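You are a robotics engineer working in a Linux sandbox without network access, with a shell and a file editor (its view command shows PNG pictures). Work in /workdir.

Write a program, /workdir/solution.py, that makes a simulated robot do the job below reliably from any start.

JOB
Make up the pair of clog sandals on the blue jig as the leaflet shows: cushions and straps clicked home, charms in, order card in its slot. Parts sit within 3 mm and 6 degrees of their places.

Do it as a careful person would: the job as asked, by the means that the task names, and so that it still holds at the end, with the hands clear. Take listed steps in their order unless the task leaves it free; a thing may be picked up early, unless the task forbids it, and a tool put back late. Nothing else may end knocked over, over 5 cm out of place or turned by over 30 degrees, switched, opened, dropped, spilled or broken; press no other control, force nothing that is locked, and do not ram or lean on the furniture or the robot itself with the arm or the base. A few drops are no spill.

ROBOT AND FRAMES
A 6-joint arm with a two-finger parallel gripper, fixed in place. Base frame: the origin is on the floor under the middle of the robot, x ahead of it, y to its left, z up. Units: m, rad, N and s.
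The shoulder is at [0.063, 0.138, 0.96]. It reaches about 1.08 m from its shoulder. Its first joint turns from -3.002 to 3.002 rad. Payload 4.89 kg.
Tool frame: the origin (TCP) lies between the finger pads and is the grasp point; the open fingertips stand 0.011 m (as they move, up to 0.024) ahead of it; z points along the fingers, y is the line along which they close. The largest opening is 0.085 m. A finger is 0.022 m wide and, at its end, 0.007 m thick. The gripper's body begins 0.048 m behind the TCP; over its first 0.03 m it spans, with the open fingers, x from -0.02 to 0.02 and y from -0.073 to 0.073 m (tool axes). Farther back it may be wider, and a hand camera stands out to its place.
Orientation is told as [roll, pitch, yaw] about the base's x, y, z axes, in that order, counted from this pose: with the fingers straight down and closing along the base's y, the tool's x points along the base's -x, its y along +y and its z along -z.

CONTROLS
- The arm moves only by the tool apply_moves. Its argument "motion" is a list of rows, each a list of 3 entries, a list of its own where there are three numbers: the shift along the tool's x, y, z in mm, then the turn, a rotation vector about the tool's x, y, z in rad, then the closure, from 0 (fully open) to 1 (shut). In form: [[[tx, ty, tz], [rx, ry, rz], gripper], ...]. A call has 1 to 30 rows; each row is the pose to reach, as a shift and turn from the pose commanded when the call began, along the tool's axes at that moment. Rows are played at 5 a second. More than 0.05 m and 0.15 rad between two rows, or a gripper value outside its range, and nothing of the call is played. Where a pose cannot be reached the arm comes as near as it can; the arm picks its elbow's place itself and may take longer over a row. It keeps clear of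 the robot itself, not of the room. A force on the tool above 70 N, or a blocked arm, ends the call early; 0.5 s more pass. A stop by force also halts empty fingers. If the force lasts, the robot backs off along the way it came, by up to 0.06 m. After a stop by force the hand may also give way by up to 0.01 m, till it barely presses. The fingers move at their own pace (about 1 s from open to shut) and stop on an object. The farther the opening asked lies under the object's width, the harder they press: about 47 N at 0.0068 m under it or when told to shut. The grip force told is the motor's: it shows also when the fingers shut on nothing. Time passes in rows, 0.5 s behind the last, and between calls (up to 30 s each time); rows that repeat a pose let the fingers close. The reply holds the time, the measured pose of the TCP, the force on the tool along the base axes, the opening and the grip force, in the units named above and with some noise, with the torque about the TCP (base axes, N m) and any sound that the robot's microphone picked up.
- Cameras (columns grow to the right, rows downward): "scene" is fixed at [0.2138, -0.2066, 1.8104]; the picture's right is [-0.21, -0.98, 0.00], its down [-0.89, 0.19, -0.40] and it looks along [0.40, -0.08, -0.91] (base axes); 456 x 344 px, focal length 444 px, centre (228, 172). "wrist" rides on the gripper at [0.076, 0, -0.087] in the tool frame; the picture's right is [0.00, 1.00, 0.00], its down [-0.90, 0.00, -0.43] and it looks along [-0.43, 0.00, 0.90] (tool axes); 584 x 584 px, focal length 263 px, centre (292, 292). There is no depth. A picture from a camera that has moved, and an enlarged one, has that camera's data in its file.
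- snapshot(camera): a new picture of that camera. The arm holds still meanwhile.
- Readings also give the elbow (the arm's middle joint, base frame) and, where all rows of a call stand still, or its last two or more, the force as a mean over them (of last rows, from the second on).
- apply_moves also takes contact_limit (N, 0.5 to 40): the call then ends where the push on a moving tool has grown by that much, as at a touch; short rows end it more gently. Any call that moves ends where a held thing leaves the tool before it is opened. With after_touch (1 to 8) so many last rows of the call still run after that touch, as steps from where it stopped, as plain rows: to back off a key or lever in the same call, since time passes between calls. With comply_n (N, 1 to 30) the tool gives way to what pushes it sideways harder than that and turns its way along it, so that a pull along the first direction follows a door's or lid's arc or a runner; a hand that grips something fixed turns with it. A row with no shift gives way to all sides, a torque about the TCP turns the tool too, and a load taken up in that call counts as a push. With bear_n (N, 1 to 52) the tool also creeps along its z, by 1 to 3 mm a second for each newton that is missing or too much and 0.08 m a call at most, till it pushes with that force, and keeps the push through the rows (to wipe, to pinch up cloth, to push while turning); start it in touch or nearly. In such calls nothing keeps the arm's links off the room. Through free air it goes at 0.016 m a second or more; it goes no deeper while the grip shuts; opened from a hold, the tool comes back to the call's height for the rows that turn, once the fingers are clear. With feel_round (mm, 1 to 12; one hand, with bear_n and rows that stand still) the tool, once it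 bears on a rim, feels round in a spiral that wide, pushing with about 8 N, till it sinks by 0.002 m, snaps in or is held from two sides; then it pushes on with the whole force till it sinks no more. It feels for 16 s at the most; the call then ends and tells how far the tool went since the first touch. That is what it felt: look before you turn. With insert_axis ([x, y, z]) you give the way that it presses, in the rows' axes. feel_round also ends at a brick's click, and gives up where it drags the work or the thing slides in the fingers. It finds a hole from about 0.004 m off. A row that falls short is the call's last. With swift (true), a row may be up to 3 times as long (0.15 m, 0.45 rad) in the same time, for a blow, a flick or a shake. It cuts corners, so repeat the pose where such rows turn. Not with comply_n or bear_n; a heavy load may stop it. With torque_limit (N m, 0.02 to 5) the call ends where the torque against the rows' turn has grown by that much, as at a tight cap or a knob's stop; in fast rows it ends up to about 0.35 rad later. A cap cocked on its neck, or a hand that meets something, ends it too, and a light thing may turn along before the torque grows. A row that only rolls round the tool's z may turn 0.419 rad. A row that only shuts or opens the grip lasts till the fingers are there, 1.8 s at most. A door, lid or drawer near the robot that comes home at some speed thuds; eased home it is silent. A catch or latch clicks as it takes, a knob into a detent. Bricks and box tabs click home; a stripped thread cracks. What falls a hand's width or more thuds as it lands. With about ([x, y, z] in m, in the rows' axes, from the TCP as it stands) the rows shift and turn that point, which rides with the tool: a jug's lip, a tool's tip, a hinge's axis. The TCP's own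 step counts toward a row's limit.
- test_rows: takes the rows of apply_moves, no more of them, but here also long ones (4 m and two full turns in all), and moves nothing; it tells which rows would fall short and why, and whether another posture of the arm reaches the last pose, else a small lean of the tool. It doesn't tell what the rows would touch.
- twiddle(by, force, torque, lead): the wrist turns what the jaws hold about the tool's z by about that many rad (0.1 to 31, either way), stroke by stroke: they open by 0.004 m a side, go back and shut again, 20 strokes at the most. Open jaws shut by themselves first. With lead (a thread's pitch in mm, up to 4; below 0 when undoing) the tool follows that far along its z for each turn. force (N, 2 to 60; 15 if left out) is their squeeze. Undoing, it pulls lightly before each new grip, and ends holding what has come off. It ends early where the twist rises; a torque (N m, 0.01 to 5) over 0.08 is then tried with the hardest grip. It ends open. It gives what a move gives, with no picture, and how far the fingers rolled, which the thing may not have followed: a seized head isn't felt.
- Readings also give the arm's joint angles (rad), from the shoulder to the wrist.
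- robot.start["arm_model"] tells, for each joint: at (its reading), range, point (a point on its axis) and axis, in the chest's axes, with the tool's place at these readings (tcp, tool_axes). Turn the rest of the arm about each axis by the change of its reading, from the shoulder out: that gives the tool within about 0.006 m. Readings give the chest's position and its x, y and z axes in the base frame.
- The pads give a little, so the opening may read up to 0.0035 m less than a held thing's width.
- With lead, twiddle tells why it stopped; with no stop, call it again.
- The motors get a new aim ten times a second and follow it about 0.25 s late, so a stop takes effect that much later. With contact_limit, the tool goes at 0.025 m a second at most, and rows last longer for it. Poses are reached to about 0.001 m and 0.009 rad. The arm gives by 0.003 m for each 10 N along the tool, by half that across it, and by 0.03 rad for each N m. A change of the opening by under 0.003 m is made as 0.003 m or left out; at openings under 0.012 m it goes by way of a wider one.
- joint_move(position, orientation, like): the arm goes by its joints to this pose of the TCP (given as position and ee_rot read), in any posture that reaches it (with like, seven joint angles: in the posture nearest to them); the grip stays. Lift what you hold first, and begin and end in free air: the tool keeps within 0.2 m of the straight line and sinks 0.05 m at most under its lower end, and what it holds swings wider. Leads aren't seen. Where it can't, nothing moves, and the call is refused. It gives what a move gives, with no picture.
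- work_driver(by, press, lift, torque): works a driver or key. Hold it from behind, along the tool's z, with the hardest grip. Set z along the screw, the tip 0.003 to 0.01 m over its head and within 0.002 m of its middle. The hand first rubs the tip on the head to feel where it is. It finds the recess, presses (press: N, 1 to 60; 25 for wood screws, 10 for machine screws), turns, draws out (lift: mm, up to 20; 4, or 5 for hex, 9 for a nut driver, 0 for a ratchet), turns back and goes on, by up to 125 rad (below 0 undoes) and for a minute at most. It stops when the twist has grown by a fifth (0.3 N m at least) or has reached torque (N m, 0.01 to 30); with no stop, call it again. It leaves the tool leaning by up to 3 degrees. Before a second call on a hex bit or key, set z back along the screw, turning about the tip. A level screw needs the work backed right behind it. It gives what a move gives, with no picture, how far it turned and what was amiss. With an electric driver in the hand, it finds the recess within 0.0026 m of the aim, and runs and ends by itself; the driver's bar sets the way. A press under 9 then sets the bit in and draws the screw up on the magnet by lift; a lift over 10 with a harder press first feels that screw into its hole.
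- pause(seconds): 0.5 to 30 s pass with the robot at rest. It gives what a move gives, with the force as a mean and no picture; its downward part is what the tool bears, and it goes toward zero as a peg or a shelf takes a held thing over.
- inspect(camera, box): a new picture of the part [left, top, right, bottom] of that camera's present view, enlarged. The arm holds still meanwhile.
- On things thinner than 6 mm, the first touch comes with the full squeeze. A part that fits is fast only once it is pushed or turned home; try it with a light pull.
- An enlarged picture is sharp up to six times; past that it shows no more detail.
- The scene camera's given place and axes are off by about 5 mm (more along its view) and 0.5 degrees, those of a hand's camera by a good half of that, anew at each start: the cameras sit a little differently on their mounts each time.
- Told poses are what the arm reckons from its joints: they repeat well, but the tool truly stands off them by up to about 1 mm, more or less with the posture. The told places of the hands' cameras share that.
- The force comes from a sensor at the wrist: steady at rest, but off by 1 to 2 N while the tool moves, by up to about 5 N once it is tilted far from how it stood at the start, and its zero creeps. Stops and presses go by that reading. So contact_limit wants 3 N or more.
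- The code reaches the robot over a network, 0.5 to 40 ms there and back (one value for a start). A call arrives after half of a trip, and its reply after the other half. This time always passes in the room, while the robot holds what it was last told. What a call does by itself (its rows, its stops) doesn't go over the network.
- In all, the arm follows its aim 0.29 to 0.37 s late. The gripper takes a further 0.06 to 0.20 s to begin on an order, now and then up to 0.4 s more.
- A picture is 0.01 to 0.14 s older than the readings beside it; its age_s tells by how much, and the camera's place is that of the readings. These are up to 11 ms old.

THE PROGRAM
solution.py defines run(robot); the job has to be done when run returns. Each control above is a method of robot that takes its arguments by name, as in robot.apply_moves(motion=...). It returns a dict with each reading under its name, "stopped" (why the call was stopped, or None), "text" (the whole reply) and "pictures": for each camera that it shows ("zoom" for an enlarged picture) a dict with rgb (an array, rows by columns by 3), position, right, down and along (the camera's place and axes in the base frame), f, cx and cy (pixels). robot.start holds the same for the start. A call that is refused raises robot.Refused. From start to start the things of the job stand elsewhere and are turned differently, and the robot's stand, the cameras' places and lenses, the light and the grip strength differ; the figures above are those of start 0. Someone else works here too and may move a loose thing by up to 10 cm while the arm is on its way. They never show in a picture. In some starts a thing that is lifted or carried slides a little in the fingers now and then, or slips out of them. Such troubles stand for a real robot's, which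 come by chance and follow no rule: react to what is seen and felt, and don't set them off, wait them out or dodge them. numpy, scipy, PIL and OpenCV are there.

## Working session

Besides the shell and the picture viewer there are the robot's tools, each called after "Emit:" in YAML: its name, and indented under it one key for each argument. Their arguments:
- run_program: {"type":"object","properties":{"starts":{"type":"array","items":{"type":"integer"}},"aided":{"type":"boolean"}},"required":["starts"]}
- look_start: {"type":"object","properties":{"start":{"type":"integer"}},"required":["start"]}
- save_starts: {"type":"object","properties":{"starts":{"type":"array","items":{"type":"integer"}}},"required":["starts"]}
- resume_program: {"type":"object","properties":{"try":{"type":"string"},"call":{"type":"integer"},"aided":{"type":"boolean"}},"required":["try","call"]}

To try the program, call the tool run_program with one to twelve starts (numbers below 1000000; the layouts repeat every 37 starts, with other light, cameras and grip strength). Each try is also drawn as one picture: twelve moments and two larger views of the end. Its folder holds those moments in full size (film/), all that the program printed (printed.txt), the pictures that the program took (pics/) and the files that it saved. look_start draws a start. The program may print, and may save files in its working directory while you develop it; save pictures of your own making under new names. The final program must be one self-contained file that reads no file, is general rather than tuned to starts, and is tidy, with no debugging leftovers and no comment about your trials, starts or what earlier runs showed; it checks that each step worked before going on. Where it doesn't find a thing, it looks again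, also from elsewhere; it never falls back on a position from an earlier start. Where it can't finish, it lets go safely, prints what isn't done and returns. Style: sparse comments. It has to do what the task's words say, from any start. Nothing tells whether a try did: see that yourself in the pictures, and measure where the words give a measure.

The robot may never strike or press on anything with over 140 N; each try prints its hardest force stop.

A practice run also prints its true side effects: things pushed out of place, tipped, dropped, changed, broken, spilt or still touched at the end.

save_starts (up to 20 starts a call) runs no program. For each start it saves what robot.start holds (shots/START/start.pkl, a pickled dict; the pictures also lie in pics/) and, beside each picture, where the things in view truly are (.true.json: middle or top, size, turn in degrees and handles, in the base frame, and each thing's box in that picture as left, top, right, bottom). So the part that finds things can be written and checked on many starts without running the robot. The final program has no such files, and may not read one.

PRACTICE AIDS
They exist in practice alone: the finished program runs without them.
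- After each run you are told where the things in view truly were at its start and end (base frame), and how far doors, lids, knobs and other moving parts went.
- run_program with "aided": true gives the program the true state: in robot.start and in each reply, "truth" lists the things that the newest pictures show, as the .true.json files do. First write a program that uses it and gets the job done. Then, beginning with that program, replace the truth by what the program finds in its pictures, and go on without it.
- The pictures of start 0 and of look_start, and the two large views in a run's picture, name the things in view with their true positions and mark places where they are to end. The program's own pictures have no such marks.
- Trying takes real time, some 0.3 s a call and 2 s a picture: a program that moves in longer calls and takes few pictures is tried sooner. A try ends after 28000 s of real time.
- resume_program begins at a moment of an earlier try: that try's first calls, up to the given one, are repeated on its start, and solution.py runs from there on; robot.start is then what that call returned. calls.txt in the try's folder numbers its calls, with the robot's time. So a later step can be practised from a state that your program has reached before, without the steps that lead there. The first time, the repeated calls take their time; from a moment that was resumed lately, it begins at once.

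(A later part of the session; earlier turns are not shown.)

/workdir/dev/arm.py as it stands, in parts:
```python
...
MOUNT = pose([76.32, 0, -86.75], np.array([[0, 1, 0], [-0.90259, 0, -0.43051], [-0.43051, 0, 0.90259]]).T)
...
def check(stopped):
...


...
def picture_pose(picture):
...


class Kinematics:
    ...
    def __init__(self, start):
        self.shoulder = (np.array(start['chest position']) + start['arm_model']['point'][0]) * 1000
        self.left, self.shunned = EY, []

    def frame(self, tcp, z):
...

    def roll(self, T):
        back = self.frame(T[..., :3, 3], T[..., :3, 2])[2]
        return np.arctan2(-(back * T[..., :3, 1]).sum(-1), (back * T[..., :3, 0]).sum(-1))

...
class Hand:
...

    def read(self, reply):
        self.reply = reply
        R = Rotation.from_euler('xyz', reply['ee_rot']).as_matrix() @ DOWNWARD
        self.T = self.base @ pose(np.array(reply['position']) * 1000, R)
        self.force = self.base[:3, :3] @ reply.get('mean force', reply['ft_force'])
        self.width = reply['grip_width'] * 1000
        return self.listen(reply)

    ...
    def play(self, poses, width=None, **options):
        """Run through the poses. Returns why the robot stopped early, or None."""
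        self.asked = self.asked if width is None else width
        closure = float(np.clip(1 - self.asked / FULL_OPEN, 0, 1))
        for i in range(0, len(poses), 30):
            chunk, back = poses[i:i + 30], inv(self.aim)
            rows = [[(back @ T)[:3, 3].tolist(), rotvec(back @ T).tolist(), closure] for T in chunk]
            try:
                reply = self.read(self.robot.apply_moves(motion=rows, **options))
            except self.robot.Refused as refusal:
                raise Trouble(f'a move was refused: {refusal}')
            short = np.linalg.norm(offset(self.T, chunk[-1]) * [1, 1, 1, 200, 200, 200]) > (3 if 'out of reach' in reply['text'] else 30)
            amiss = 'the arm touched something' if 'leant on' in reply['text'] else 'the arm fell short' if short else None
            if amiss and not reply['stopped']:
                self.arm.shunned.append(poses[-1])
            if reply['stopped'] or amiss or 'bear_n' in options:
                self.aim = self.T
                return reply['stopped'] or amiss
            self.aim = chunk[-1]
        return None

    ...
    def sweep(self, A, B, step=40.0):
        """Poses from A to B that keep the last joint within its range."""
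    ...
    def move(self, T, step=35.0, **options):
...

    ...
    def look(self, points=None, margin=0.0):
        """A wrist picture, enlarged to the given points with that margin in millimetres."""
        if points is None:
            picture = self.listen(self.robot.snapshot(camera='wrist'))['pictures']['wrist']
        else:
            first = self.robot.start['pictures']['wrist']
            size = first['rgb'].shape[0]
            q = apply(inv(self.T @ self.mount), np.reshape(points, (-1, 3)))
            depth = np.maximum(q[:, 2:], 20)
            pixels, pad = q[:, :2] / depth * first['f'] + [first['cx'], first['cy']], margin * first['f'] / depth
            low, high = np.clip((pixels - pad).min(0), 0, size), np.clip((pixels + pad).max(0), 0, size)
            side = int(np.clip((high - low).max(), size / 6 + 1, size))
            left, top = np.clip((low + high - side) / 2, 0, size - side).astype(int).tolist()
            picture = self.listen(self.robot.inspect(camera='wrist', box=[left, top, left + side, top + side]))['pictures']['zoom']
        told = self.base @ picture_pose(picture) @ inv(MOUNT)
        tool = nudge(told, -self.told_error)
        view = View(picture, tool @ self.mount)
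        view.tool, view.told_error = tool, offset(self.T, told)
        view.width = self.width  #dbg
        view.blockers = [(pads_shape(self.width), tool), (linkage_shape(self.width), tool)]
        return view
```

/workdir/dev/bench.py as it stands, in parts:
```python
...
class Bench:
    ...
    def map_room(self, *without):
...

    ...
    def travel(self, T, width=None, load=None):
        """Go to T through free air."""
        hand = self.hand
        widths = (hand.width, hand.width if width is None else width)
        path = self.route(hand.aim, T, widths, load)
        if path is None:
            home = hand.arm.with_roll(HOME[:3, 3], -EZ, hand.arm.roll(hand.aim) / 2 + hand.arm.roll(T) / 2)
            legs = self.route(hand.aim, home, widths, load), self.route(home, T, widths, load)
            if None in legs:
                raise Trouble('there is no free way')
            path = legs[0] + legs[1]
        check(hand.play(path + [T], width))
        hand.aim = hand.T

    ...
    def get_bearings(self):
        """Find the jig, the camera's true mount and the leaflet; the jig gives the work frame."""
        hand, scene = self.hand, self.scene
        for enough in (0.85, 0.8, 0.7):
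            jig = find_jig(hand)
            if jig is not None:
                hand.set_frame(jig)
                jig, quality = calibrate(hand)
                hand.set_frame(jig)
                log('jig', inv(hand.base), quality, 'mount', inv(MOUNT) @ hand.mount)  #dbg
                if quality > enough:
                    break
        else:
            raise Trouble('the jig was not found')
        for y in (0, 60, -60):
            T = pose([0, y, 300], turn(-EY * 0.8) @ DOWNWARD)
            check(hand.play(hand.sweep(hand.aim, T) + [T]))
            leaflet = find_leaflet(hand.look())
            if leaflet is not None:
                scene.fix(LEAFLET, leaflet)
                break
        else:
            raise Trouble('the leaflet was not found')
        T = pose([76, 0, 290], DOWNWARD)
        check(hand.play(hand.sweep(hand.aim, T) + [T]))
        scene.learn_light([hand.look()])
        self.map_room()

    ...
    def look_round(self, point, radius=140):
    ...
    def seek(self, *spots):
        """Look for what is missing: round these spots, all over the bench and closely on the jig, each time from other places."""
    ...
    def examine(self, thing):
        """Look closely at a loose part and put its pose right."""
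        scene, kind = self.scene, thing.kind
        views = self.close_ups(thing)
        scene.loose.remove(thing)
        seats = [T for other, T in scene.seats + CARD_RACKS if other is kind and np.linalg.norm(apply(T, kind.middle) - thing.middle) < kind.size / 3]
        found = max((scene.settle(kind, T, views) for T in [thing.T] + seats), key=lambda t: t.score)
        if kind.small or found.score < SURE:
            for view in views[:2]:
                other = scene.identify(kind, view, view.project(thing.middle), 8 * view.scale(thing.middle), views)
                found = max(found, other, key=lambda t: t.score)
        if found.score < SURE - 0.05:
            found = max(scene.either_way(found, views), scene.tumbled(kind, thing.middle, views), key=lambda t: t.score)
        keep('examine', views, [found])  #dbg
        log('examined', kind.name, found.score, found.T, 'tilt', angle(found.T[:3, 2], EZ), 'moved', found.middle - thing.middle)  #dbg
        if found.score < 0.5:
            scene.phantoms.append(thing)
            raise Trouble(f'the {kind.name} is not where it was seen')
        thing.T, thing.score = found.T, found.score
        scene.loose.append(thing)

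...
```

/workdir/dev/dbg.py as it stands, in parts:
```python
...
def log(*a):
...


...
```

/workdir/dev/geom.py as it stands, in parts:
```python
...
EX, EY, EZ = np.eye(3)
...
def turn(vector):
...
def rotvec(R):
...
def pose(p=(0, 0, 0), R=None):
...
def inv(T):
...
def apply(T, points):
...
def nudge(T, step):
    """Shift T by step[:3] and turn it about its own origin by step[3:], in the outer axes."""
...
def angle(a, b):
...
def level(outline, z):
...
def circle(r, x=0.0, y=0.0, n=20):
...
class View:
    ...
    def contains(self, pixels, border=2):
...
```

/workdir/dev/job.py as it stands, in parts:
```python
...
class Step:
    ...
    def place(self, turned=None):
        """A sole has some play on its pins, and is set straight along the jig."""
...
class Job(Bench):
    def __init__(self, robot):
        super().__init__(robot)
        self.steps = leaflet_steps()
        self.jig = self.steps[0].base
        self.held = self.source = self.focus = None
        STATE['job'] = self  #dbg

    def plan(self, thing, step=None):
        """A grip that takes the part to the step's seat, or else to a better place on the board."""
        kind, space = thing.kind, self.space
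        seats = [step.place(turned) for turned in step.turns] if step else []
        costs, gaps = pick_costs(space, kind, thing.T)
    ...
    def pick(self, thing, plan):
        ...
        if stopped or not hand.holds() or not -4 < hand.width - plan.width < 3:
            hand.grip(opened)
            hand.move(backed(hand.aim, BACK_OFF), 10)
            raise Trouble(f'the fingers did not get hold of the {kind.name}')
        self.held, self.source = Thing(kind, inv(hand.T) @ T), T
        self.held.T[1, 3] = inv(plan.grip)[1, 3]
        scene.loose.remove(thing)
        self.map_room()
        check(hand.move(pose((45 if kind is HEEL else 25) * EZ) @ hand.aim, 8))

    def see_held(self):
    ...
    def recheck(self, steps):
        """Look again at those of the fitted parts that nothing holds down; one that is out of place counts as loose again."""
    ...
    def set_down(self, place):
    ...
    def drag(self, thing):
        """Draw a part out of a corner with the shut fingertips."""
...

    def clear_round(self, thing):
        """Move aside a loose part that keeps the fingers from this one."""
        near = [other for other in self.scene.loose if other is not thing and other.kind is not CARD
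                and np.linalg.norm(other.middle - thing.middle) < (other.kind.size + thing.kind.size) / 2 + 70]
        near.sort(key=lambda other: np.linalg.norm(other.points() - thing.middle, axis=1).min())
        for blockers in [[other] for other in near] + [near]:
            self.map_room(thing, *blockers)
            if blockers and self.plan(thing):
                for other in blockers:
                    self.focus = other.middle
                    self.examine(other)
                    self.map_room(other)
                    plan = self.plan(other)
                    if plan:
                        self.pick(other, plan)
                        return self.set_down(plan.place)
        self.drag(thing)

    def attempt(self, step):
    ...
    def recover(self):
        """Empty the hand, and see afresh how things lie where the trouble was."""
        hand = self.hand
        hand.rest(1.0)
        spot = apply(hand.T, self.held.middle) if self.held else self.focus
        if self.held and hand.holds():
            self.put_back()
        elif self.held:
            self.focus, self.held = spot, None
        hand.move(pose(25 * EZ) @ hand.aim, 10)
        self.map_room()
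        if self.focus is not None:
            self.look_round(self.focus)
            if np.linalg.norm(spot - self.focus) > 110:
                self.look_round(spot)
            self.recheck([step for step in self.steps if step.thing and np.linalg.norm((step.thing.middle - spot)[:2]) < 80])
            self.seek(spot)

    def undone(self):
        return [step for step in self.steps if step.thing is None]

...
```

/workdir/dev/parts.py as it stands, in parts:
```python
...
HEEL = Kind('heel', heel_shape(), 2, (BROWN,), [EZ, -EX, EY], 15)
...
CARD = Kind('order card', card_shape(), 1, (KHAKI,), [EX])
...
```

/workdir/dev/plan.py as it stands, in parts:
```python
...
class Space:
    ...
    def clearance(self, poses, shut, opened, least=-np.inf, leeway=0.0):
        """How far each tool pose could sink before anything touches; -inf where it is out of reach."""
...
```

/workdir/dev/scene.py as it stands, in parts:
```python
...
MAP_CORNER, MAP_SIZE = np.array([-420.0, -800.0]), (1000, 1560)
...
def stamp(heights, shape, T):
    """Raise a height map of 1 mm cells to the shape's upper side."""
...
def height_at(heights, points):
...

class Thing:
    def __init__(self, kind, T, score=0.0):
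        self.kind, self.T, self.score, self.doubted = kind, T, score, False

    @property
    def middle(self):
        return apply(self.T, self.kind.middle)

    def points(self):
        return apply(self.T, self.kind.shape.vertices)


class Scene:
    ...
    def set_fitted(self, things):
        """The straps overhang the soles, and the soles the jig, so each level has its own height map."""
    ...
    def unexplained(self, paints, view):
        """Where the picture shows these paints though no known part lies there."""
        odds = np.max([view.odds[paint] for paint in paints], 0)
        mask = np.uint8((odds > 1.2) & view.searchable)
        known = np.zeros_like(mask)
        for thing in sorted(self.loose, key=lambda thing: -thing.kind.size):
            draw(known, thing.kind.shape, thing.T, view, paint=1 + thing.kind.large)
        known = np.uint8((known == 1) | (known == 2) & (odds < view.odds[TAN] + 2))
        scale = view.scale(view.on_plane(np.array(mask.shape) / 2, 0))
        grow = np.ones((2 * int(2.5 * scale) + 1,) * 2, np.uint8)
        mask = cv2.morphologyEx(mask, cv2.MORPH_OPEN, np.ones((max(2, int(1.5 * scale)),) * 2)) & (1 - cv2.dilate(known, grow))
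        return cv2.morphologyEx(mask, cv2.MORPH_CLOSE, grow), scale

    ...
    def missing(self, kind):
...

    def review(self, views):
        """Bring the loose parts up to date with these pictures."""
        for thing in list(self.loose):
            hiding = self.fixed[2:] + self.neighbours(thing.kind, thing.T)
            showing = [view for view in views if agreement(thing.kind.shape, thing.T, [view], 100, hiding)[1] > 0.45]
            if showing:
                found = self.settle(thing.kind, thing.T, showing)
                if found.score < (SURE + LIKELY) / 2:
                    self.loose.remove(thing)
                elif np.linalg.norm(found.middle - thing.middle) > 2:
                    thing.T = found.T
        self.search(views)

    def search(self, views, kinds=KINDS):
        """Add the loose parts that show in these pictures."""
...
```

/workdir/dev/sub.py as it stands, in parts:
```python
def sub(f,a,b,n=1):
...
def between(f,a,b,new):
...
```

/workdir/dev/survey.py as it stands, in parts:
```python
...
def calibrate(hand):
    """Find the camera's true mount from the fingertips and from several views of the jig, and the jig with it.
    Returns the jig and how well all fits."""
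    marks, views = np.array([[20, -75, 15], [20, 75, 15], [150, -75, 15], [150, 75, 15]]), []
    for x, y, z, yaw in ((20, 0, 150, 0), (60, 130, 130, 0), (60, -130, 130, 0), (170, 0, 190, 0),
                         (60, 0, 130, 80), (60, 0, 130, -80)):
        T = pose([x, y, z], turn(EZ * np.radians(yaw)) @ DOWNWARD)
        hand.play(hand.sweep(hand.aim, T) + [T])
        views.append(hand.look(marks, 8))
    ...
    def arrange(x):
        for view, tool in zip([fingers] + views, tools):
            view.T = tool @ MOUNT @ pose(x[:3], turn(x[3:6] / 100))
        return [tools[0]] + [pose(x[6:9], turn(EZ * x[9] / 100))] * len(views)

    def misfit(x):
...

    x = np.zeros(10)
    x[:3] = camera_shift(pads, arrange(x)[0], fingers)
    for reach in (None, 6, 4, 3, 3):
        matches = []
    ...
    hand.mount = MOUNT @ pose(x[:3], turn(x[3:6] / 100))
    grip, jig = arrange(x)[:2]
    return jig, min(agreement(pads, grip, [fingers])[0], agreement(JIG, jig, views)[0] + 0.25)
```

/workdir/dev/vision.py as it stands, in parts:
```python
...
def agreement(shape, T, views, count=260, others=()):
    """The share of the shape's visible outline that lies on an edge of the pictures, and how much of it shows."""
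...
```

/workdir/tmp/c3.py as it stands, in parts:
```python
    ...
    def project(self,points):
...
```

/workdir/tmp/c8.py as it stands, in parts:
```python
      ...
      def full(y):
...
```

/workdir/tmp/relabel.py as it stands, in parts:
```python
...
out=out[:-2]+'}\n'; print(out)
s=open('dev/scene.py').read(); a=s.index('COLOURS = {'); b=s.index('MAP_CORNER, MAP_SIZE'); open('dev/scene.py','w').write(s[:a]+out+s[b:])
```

View /workdir/tmp/a.png

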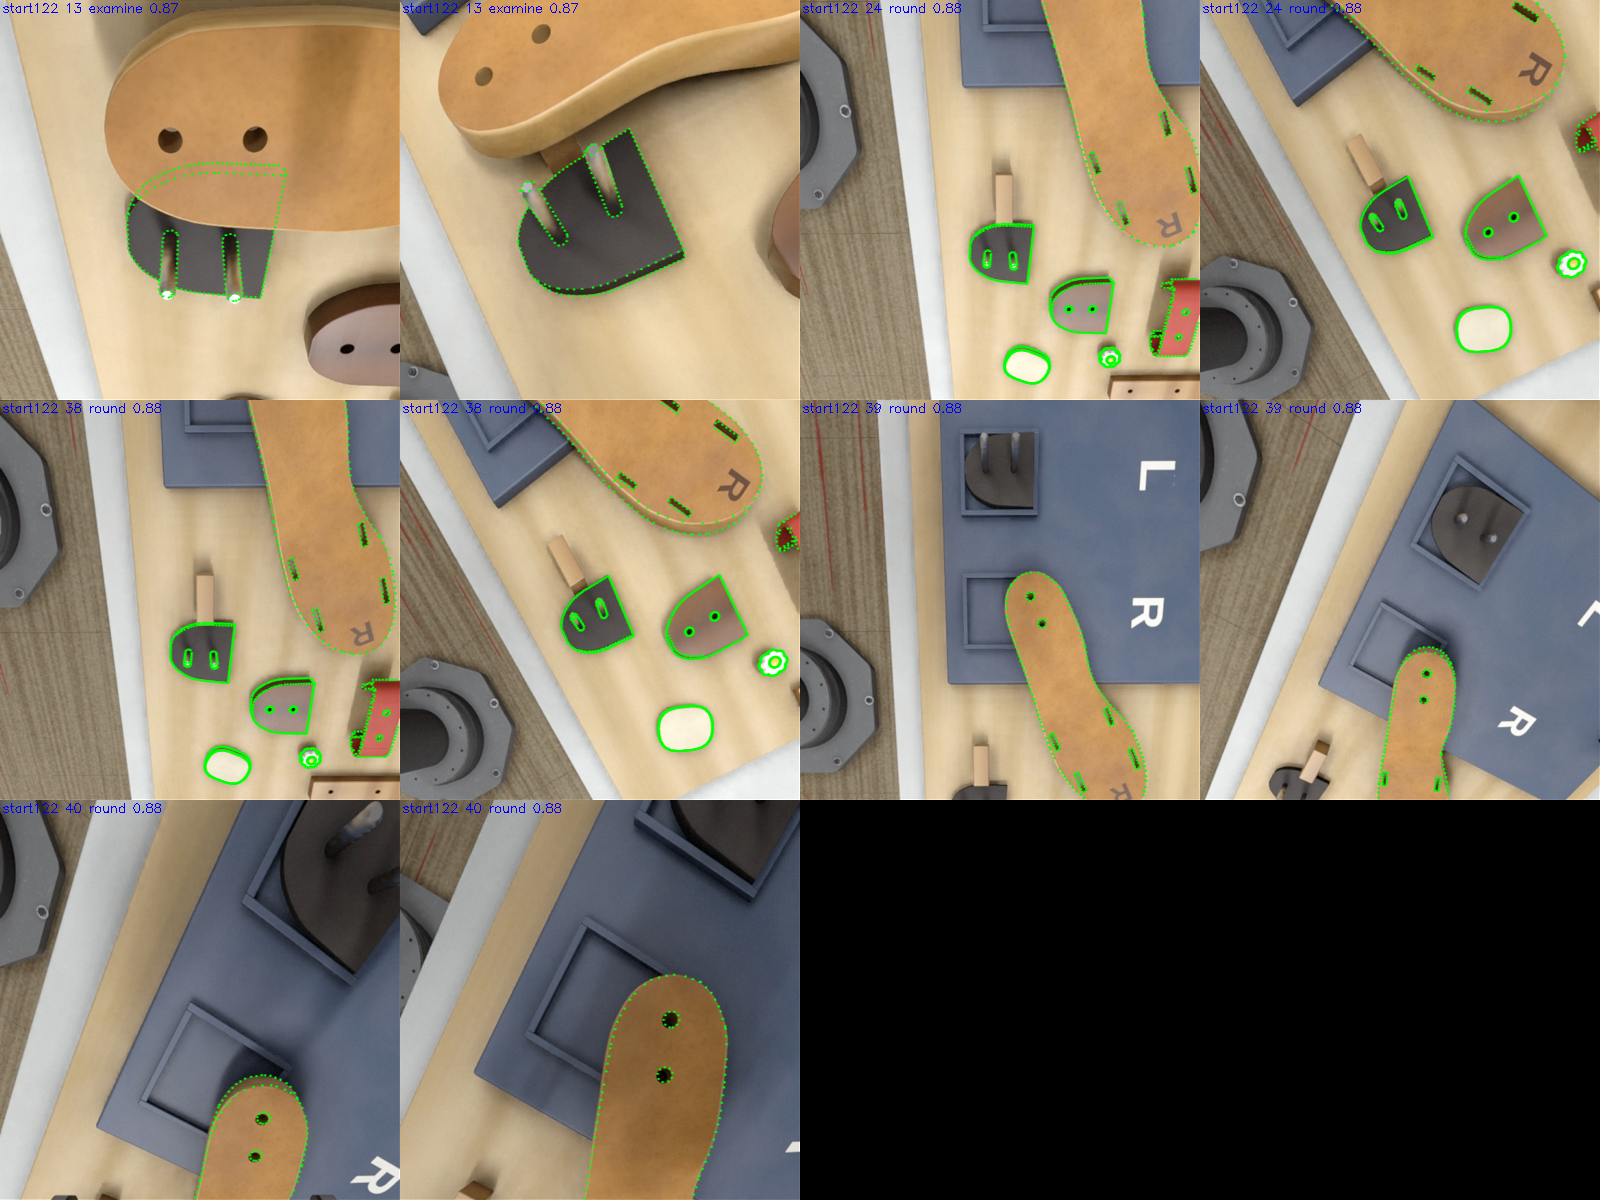

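```bash
cd /workdir/dev; cat > e1.py <<'E'
from sub import *
# fifth joint's zero
sub('arm.py',"        self.left, self.shunned = EY, []\n","        self.left, self.shunned, self.zero = EY, [], 0.0\n")
sub('arm.py',"    def roll(self, T):\n",'''    def truly(self, T, zero):
        """Where the tool stands when the arm reckons it at T and the fifth joint's zero is off by that angle."""
        axis = self.frame(T[:3, 3], T[:3, 2])[2] * zero
        return nudge(T, np.r_[np.cross(axis, self.HAND * T[:3, 2]), axis])

    def roll(self, T):
''')
sub('arm.py',"        self.T = self.base @ pose(np.array(reply['position']) * 1000, R)\n","        self.T = self.arm.truly(self.base @ pose(np.array(reply['position']) * 1000, R), self.arm.zero)\n")
sub('arm.py','''            chunk, back = poses[i:i + 30], inv(self.aim)
            rows = [[(back @ T)[:3, 3].tolist(), rotvec(back @ T).tolist(), closure] for T in chunk]
''','''            chunk = poses[i:i + 30]
            start, *goals = (self.arm.truly(T, -self.arm.zero) for T in [self.aim] + chunk)
            rows = [[T[:3, 3].tolist(), rotvec(T).tolist(), closure] for T in inv(start) @ goals]
''')
sub('arm.py',"        told = self.base @ picture_pose(picture) @ inv(MOUNT)\n","        told = self.arm.truly(self.base @ picture_pose(picture) @ inv(MOUNT), self.arm.zero)\n")
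sub('arm.py',"    def read(self, reply):\n",'''    def shift_zero(self, angle):
        self.arm.zero += angle
        self.T, self.aim = self.arm.truly(self.T, angle), self.arm.truly(self.aim, angle)

    def read(self, reply):
''')
sub('survey.py','''    """Find the camera's true mount from the fingertips and from several views of the jig, and the jig with it.
    Returns the jig and how well all fits."""''','''    """Find the camera's true mount and the fifth joint's zero from the fingertips and several views of the jig.
    Returns the jig and how well all fits."""''')
sub('survey.py',"        hand.play(hand.sweep(hand.aim, T) + [T])\n        views.append","        hand.play(hand.sweep(hand.aim, T) + [T] * 3)\n        views.append")
sub('survey.py','''            view.T = tool @ MOUNT @ pose(x[:3], turn(x[3:6] / 100))
        return [tools[0]] + [pose(''','''            view.T = hand.arm.truly(tool, x[10] / 500) @ MOUNT @ pose(x[:3], turn(x[3:6] / 100))
        return [hand.arm.truly(tools[0], x[10] / 500)] + [pose(''')
sub('survey.py',"    x = np.zeros(10)\n","    x = np.zeros(11)\n")
sub('survey.py',"    for reach in (None, 6, 4, 3, 3):","    for reach in (None, 6, 6, 4, 3, 3):")
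sub('survey.py',"    grip, jig = arrange(x)[:2]\n","    hand.shift_zero(x[10] / 500)\n    grip, jig = arrange(x)[:2]\n")
sub('bench.py',"'mount', inv(MOUNT) @ hand.mount)","'mount', inv(MOUNT) @ hand.mount, 'zero', hand.arm.zero * 300)")
sub('bench.py',"check(hand.play(path + [T], width))","check(hand.play(path + [T] * 3, width))")
# second chances
sub('scene.py',"        self.kind, self.T, self.score, self.doubted = kind, T, score, False\n","        self.kind, self.T, self.score = kind, T, score\n        self.doubted, self.needs = False, 0.5\n")
sub('bench.py','''        if found.score < 0.5:
            scene.phantoms.append(thing)
''','''        thing.score = found.score
        if found.score < thing.needs:
            scene.phantoms.append(thing)
''')
sub('bench.py',"        thing.T, thing.score = found.T, found.score\n","        thing.T = found.T\n")
sub('scene.py',"    def review(self, views):\n",'''    def reconsider(self, kind):
        """When nothing better has turned up, the likeliest of the rejected finds counts again."""
        rejected = [thing for thing in self.phantoms if thing.kind is kind and thing.score > 0.36]
        if rejected and self.missing(kind) > 0:
            thing = max(rejected, key=lambda thing: thing.score)
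            thing.needs = 0.36
            self.phantoms.remove(thing)
            self.loose.append(thing)

    def review(self, views):
''')
sub('scene.py',"            showing = [view for view in views if agreement(thing.kind.shape, thing.T, [view], 100, hiding)[1] > 0.45]\n",
"""            showing = [view for view in views if view.contains(view.project(thing.middle), 25)
                       and agreement(thing.kind.shape, thing.T, [view], 100, hiding)[1] > 0.45]
""")
sub('scene.py',"        for thing in list(self.loose):\n            hiding","        for thing in sorted(self.loose, key=lambda thing: -thing.kind.size):\n            hiding")
sub('scene.py',"""                    thing.T = found.T
        self.search(views)""","""                    thing.T = found.T
            if thing.kind.large:
                self.set_fitted(self.fitted)
        self.search(views)""")
sub('job.py','''            self.focus = None
            return self.seek()
''','''            self.focus = None
            self.seek()
            return self.scene.reconsider(step.kind)
        for other in self.scene.loose:
            if other.kind not in (step.kind, CARD) and covered(roof([other]), apply(step.place(), step.kind.dust)):
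                return self.move_aside(other) or self.drag(other)
''')
# covered parts
sub('scene.py',"class Thing:\n",'''def roof(things):
    """The upper sides of these parts as a height map, widened by 3 mm."""
    heights = np.full(MAP_SIZE, -200, np.float32)
    for thing in things:
        stamp(heights, thing.kind.shape, thing.T)
    return cv2.dilate(heights, np.ones((7, 7)))


def covered(heights, points):
    return (height_at(heights, points) > points[:, 2] + 3).sum()


class Thing:
''')
sub('job.py','''        check(hand.move(pose((45 if kind is HEEL else 25) * EZ) @ hand.aim, 8))
''','''        if kind is not CARD:
            self.draw_out(apply(T, kind.dust))
        check(hand.move(pose((45 if kind is HEEL else 25) * EZ) @ hand.aim, 8))

    def draw_out(self, points):
        """Take the held part out from under other loose parts, so as not to lift them with it."""
        hand, over, ground = self.hand, roof(self.scene.loose), self.space.heights
        shifts = [shift for distance in range(6, 55, 6) for shift in level(circle(distance, n=16), 0)]
        for shift in shifts if covered(over, points) else ():
            path = [k * shift for k in (0, 0.25, 0.5, 0.75, 1)]
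            if not covered(over, points + shift) and np.all(np.diff([covered(ground, points + p) for p in path]) <= 0):
                poses = [pose(p + 3 * EZ) @ hand.aim for p in path]
                if self.space.clearance(np.array(poses), hand.width, hand.width, leeway=1).min() > 1:
                    log('draw out', shift)  #dbg
                    return check(hand.play(poses, contact_limit=8))
''')
sub('job.py','''    def clear_round(self, thing):
''','''    def move_aside(self, thing):
        self.focus = thing.middle
        self.examine(thing)
        self.map_room(thing)
        plan = self.plan(thing)
        log('move aside', thing.kind.name, plan is not None)  #dbg
        if plan:
            self.pick(thing, plan)
            self.set_down(plan.place)
        return plan is not None

    def clear_round(self, thing):
''')
between('job.py',"            if blockers and self.plan(thing):\n","        self.drag(thing)\n",'''            if blockers and self.plan(thing) and any(map(self.move_aside, blockers)):
                return
''')
between('job.py',"        if self.focus is not None:\n            self.look_round(self.focus)","    def undone(self):",'''        focus, self.focus = self.focus, None
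        if focus is not None:
            self.look_round(focus)
            if np.linalg.norm(spot - focus) > 110:
                self.look_round(spot)
            self.recheck([step for step in self.steps if step.thing and np.linalg.norm((step.thing.middle - spot)[:2]) < 80])
            self.seek(spot)

''')
E
cat sub.py; python3 e1.py && rm e1.py; sed -n '/def clear_round/,/def undone/p' job.py; cd ..; python3 dev/build.py; python3 tmp/names.py
```

```text
def sub(f,a,b,n=1):
    f='/workdir/dev/'+f; s=open(f).read(); assert a in s,(f,a); open(f,'w').write(s.replace(a,b) if n==0 else s.replace(a,b,n))
def between(f,a,b,new):
    f='/workdir/dev/'+f; s=open(f).read(); i=s.index(a); j=s.index(b,i+1) if b else len(s); open(f,'w').write(s[:i]+new+s[j:])
    def clear_round(self, thing):
        """Move aside a loose part that keeps the fingers from this one."""
        near = [other for other in self.scene.loose if other is not thing and other.kind is not CARD
                and np.linalg.norm(other.middle - thing.middle) < (other.kind.size + thing.kind.size) / 2 + 70]
        near.sort(key=lambda other: np.linalg.norm(other.points() - thing.middle, axis=1).min())
        for blockers in [[other] for other in near] + [near]:
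            self.map_room(thing, *blockers)
            if blockers and self.plan(thing) and any(map(self.move_aside, blockers)):
                return
        self.drag(thing)

    def attempt(self, step):
        self.scene.seats = [(step.kind, T) for T in step.stances()]
        things = [thing for thing in self.scene.loose if thing.kind is step.kind]
        if not things:
            self.focus = None
            self.seek()
            return self.scene.reconsider(step.kind)
        for other in self.scene.loose:
            if other.kind not in (step.kind, CARD) and covered(roof([other]), apply(step.place(), step.kind.dust)):
                return self.move_aside(other) or self.drag(other)
        things.sort(key=lambda thing: np.linalg.norm(thing.middle - step.place()[:3, 3]))
        for thing in things:
            self.focus = thing.middle
            self.examine(thing)
            if self.scene.at_seat(thing.kind, thing.T) and not thing.doubted:
                thing.doubted = True
                step.turned += thing.kind.small * np.degrees(rotvec(inv(step.place()) @ thing.T)[2])
                return self.confirm(step, thing)
            self.map_room(thing)
            plan = self.plan(thing, step)
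            if plan:
                self.pick(thing, plan)
                return self.set_down(plan.place) if plan.staged else self.insert(step, plan)
        self.hand.arm.shunned.clear()
        if step.kind is CARD:
            raise Trouble('the card cannot be taken by its faces')
        self.clear_round(things[0])

    def put_back(self):
        """Set the held part down where it lay, or where else its hold allows."""
        hand, held = self.hand, self.held
        hand.move(pose(30 * EZ) @ hand.aim, 6)
        self.map_room()
        places = np.array([self.source] + [place for group in self.stages(held.kind, self.source) for place in group])
        room = self.space.clearance(places @ inv(held.T), hand.width, opening_for(hand.width, 3.5), leeway=0.5)
        self.set_down(places[np.minimum(room, -2).argmax()])

    def recover(self):
        """Empty the hand, and see afresh how things lie where the trouble was."""
        hand = self.hand
        hand.rest(1.0)
        spot = apply(hand.T, self.held.middle) if self.held else self.focus
        if self.held and hand.holds():
            self.put_back()
        elif self.held:
            self.focus, self.held = spot, None
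        hand.move(pose(25 * EZ) @ hand.aim, 10)
        self.map_room()
        focus, self.focus = self.focus, None
        if focus is not None:
            self.look_round(focus)
            if np.linalg.norm(spot - focus) > 110:
                self.look_round(spot)
            self.recheck([step for step in self.steps if step.thing and np.linalg.norm((step.thing.middle - spot)[:2]) < 80])
            self.seek(spot)

    def undone(self):
2391 lines
undefined set()
unused set() set()
```

```bash
cd /workdir; wc -l dev/*.py; ls runs | tail -5
```

```text
   219 dev/arm.py
    35 dev/base.py
   199 dev/bench.py
    15 dev/build.py
    13 dev/data.py
    85 dev/dbg.py
     9 dev/dbgfmt.py
    36 dev/drop.py
    23 dev/ex1.py
    31 dev/ex2.py
    38 dev/ex3.py
     8 dev/ex4.py
    29 dev/ex5.py
    20 dev/ex6.py
   272 dev/geom.py
   557 dev/job.py
    61 dev/mfit.py
   125 dev/models.py
    57 dev/parts.py
   179 dev/plan.py
   481 dev/scene.py
    43 dev/shots.py
    10 dev/slides.py
    16 dev/stats.py
     4 dev/sub.py
   104 dev/survey.py
   109 dev/vision.py
  2778 total
027_start124
027_start125
027_start126
029_start124
029_start126
```

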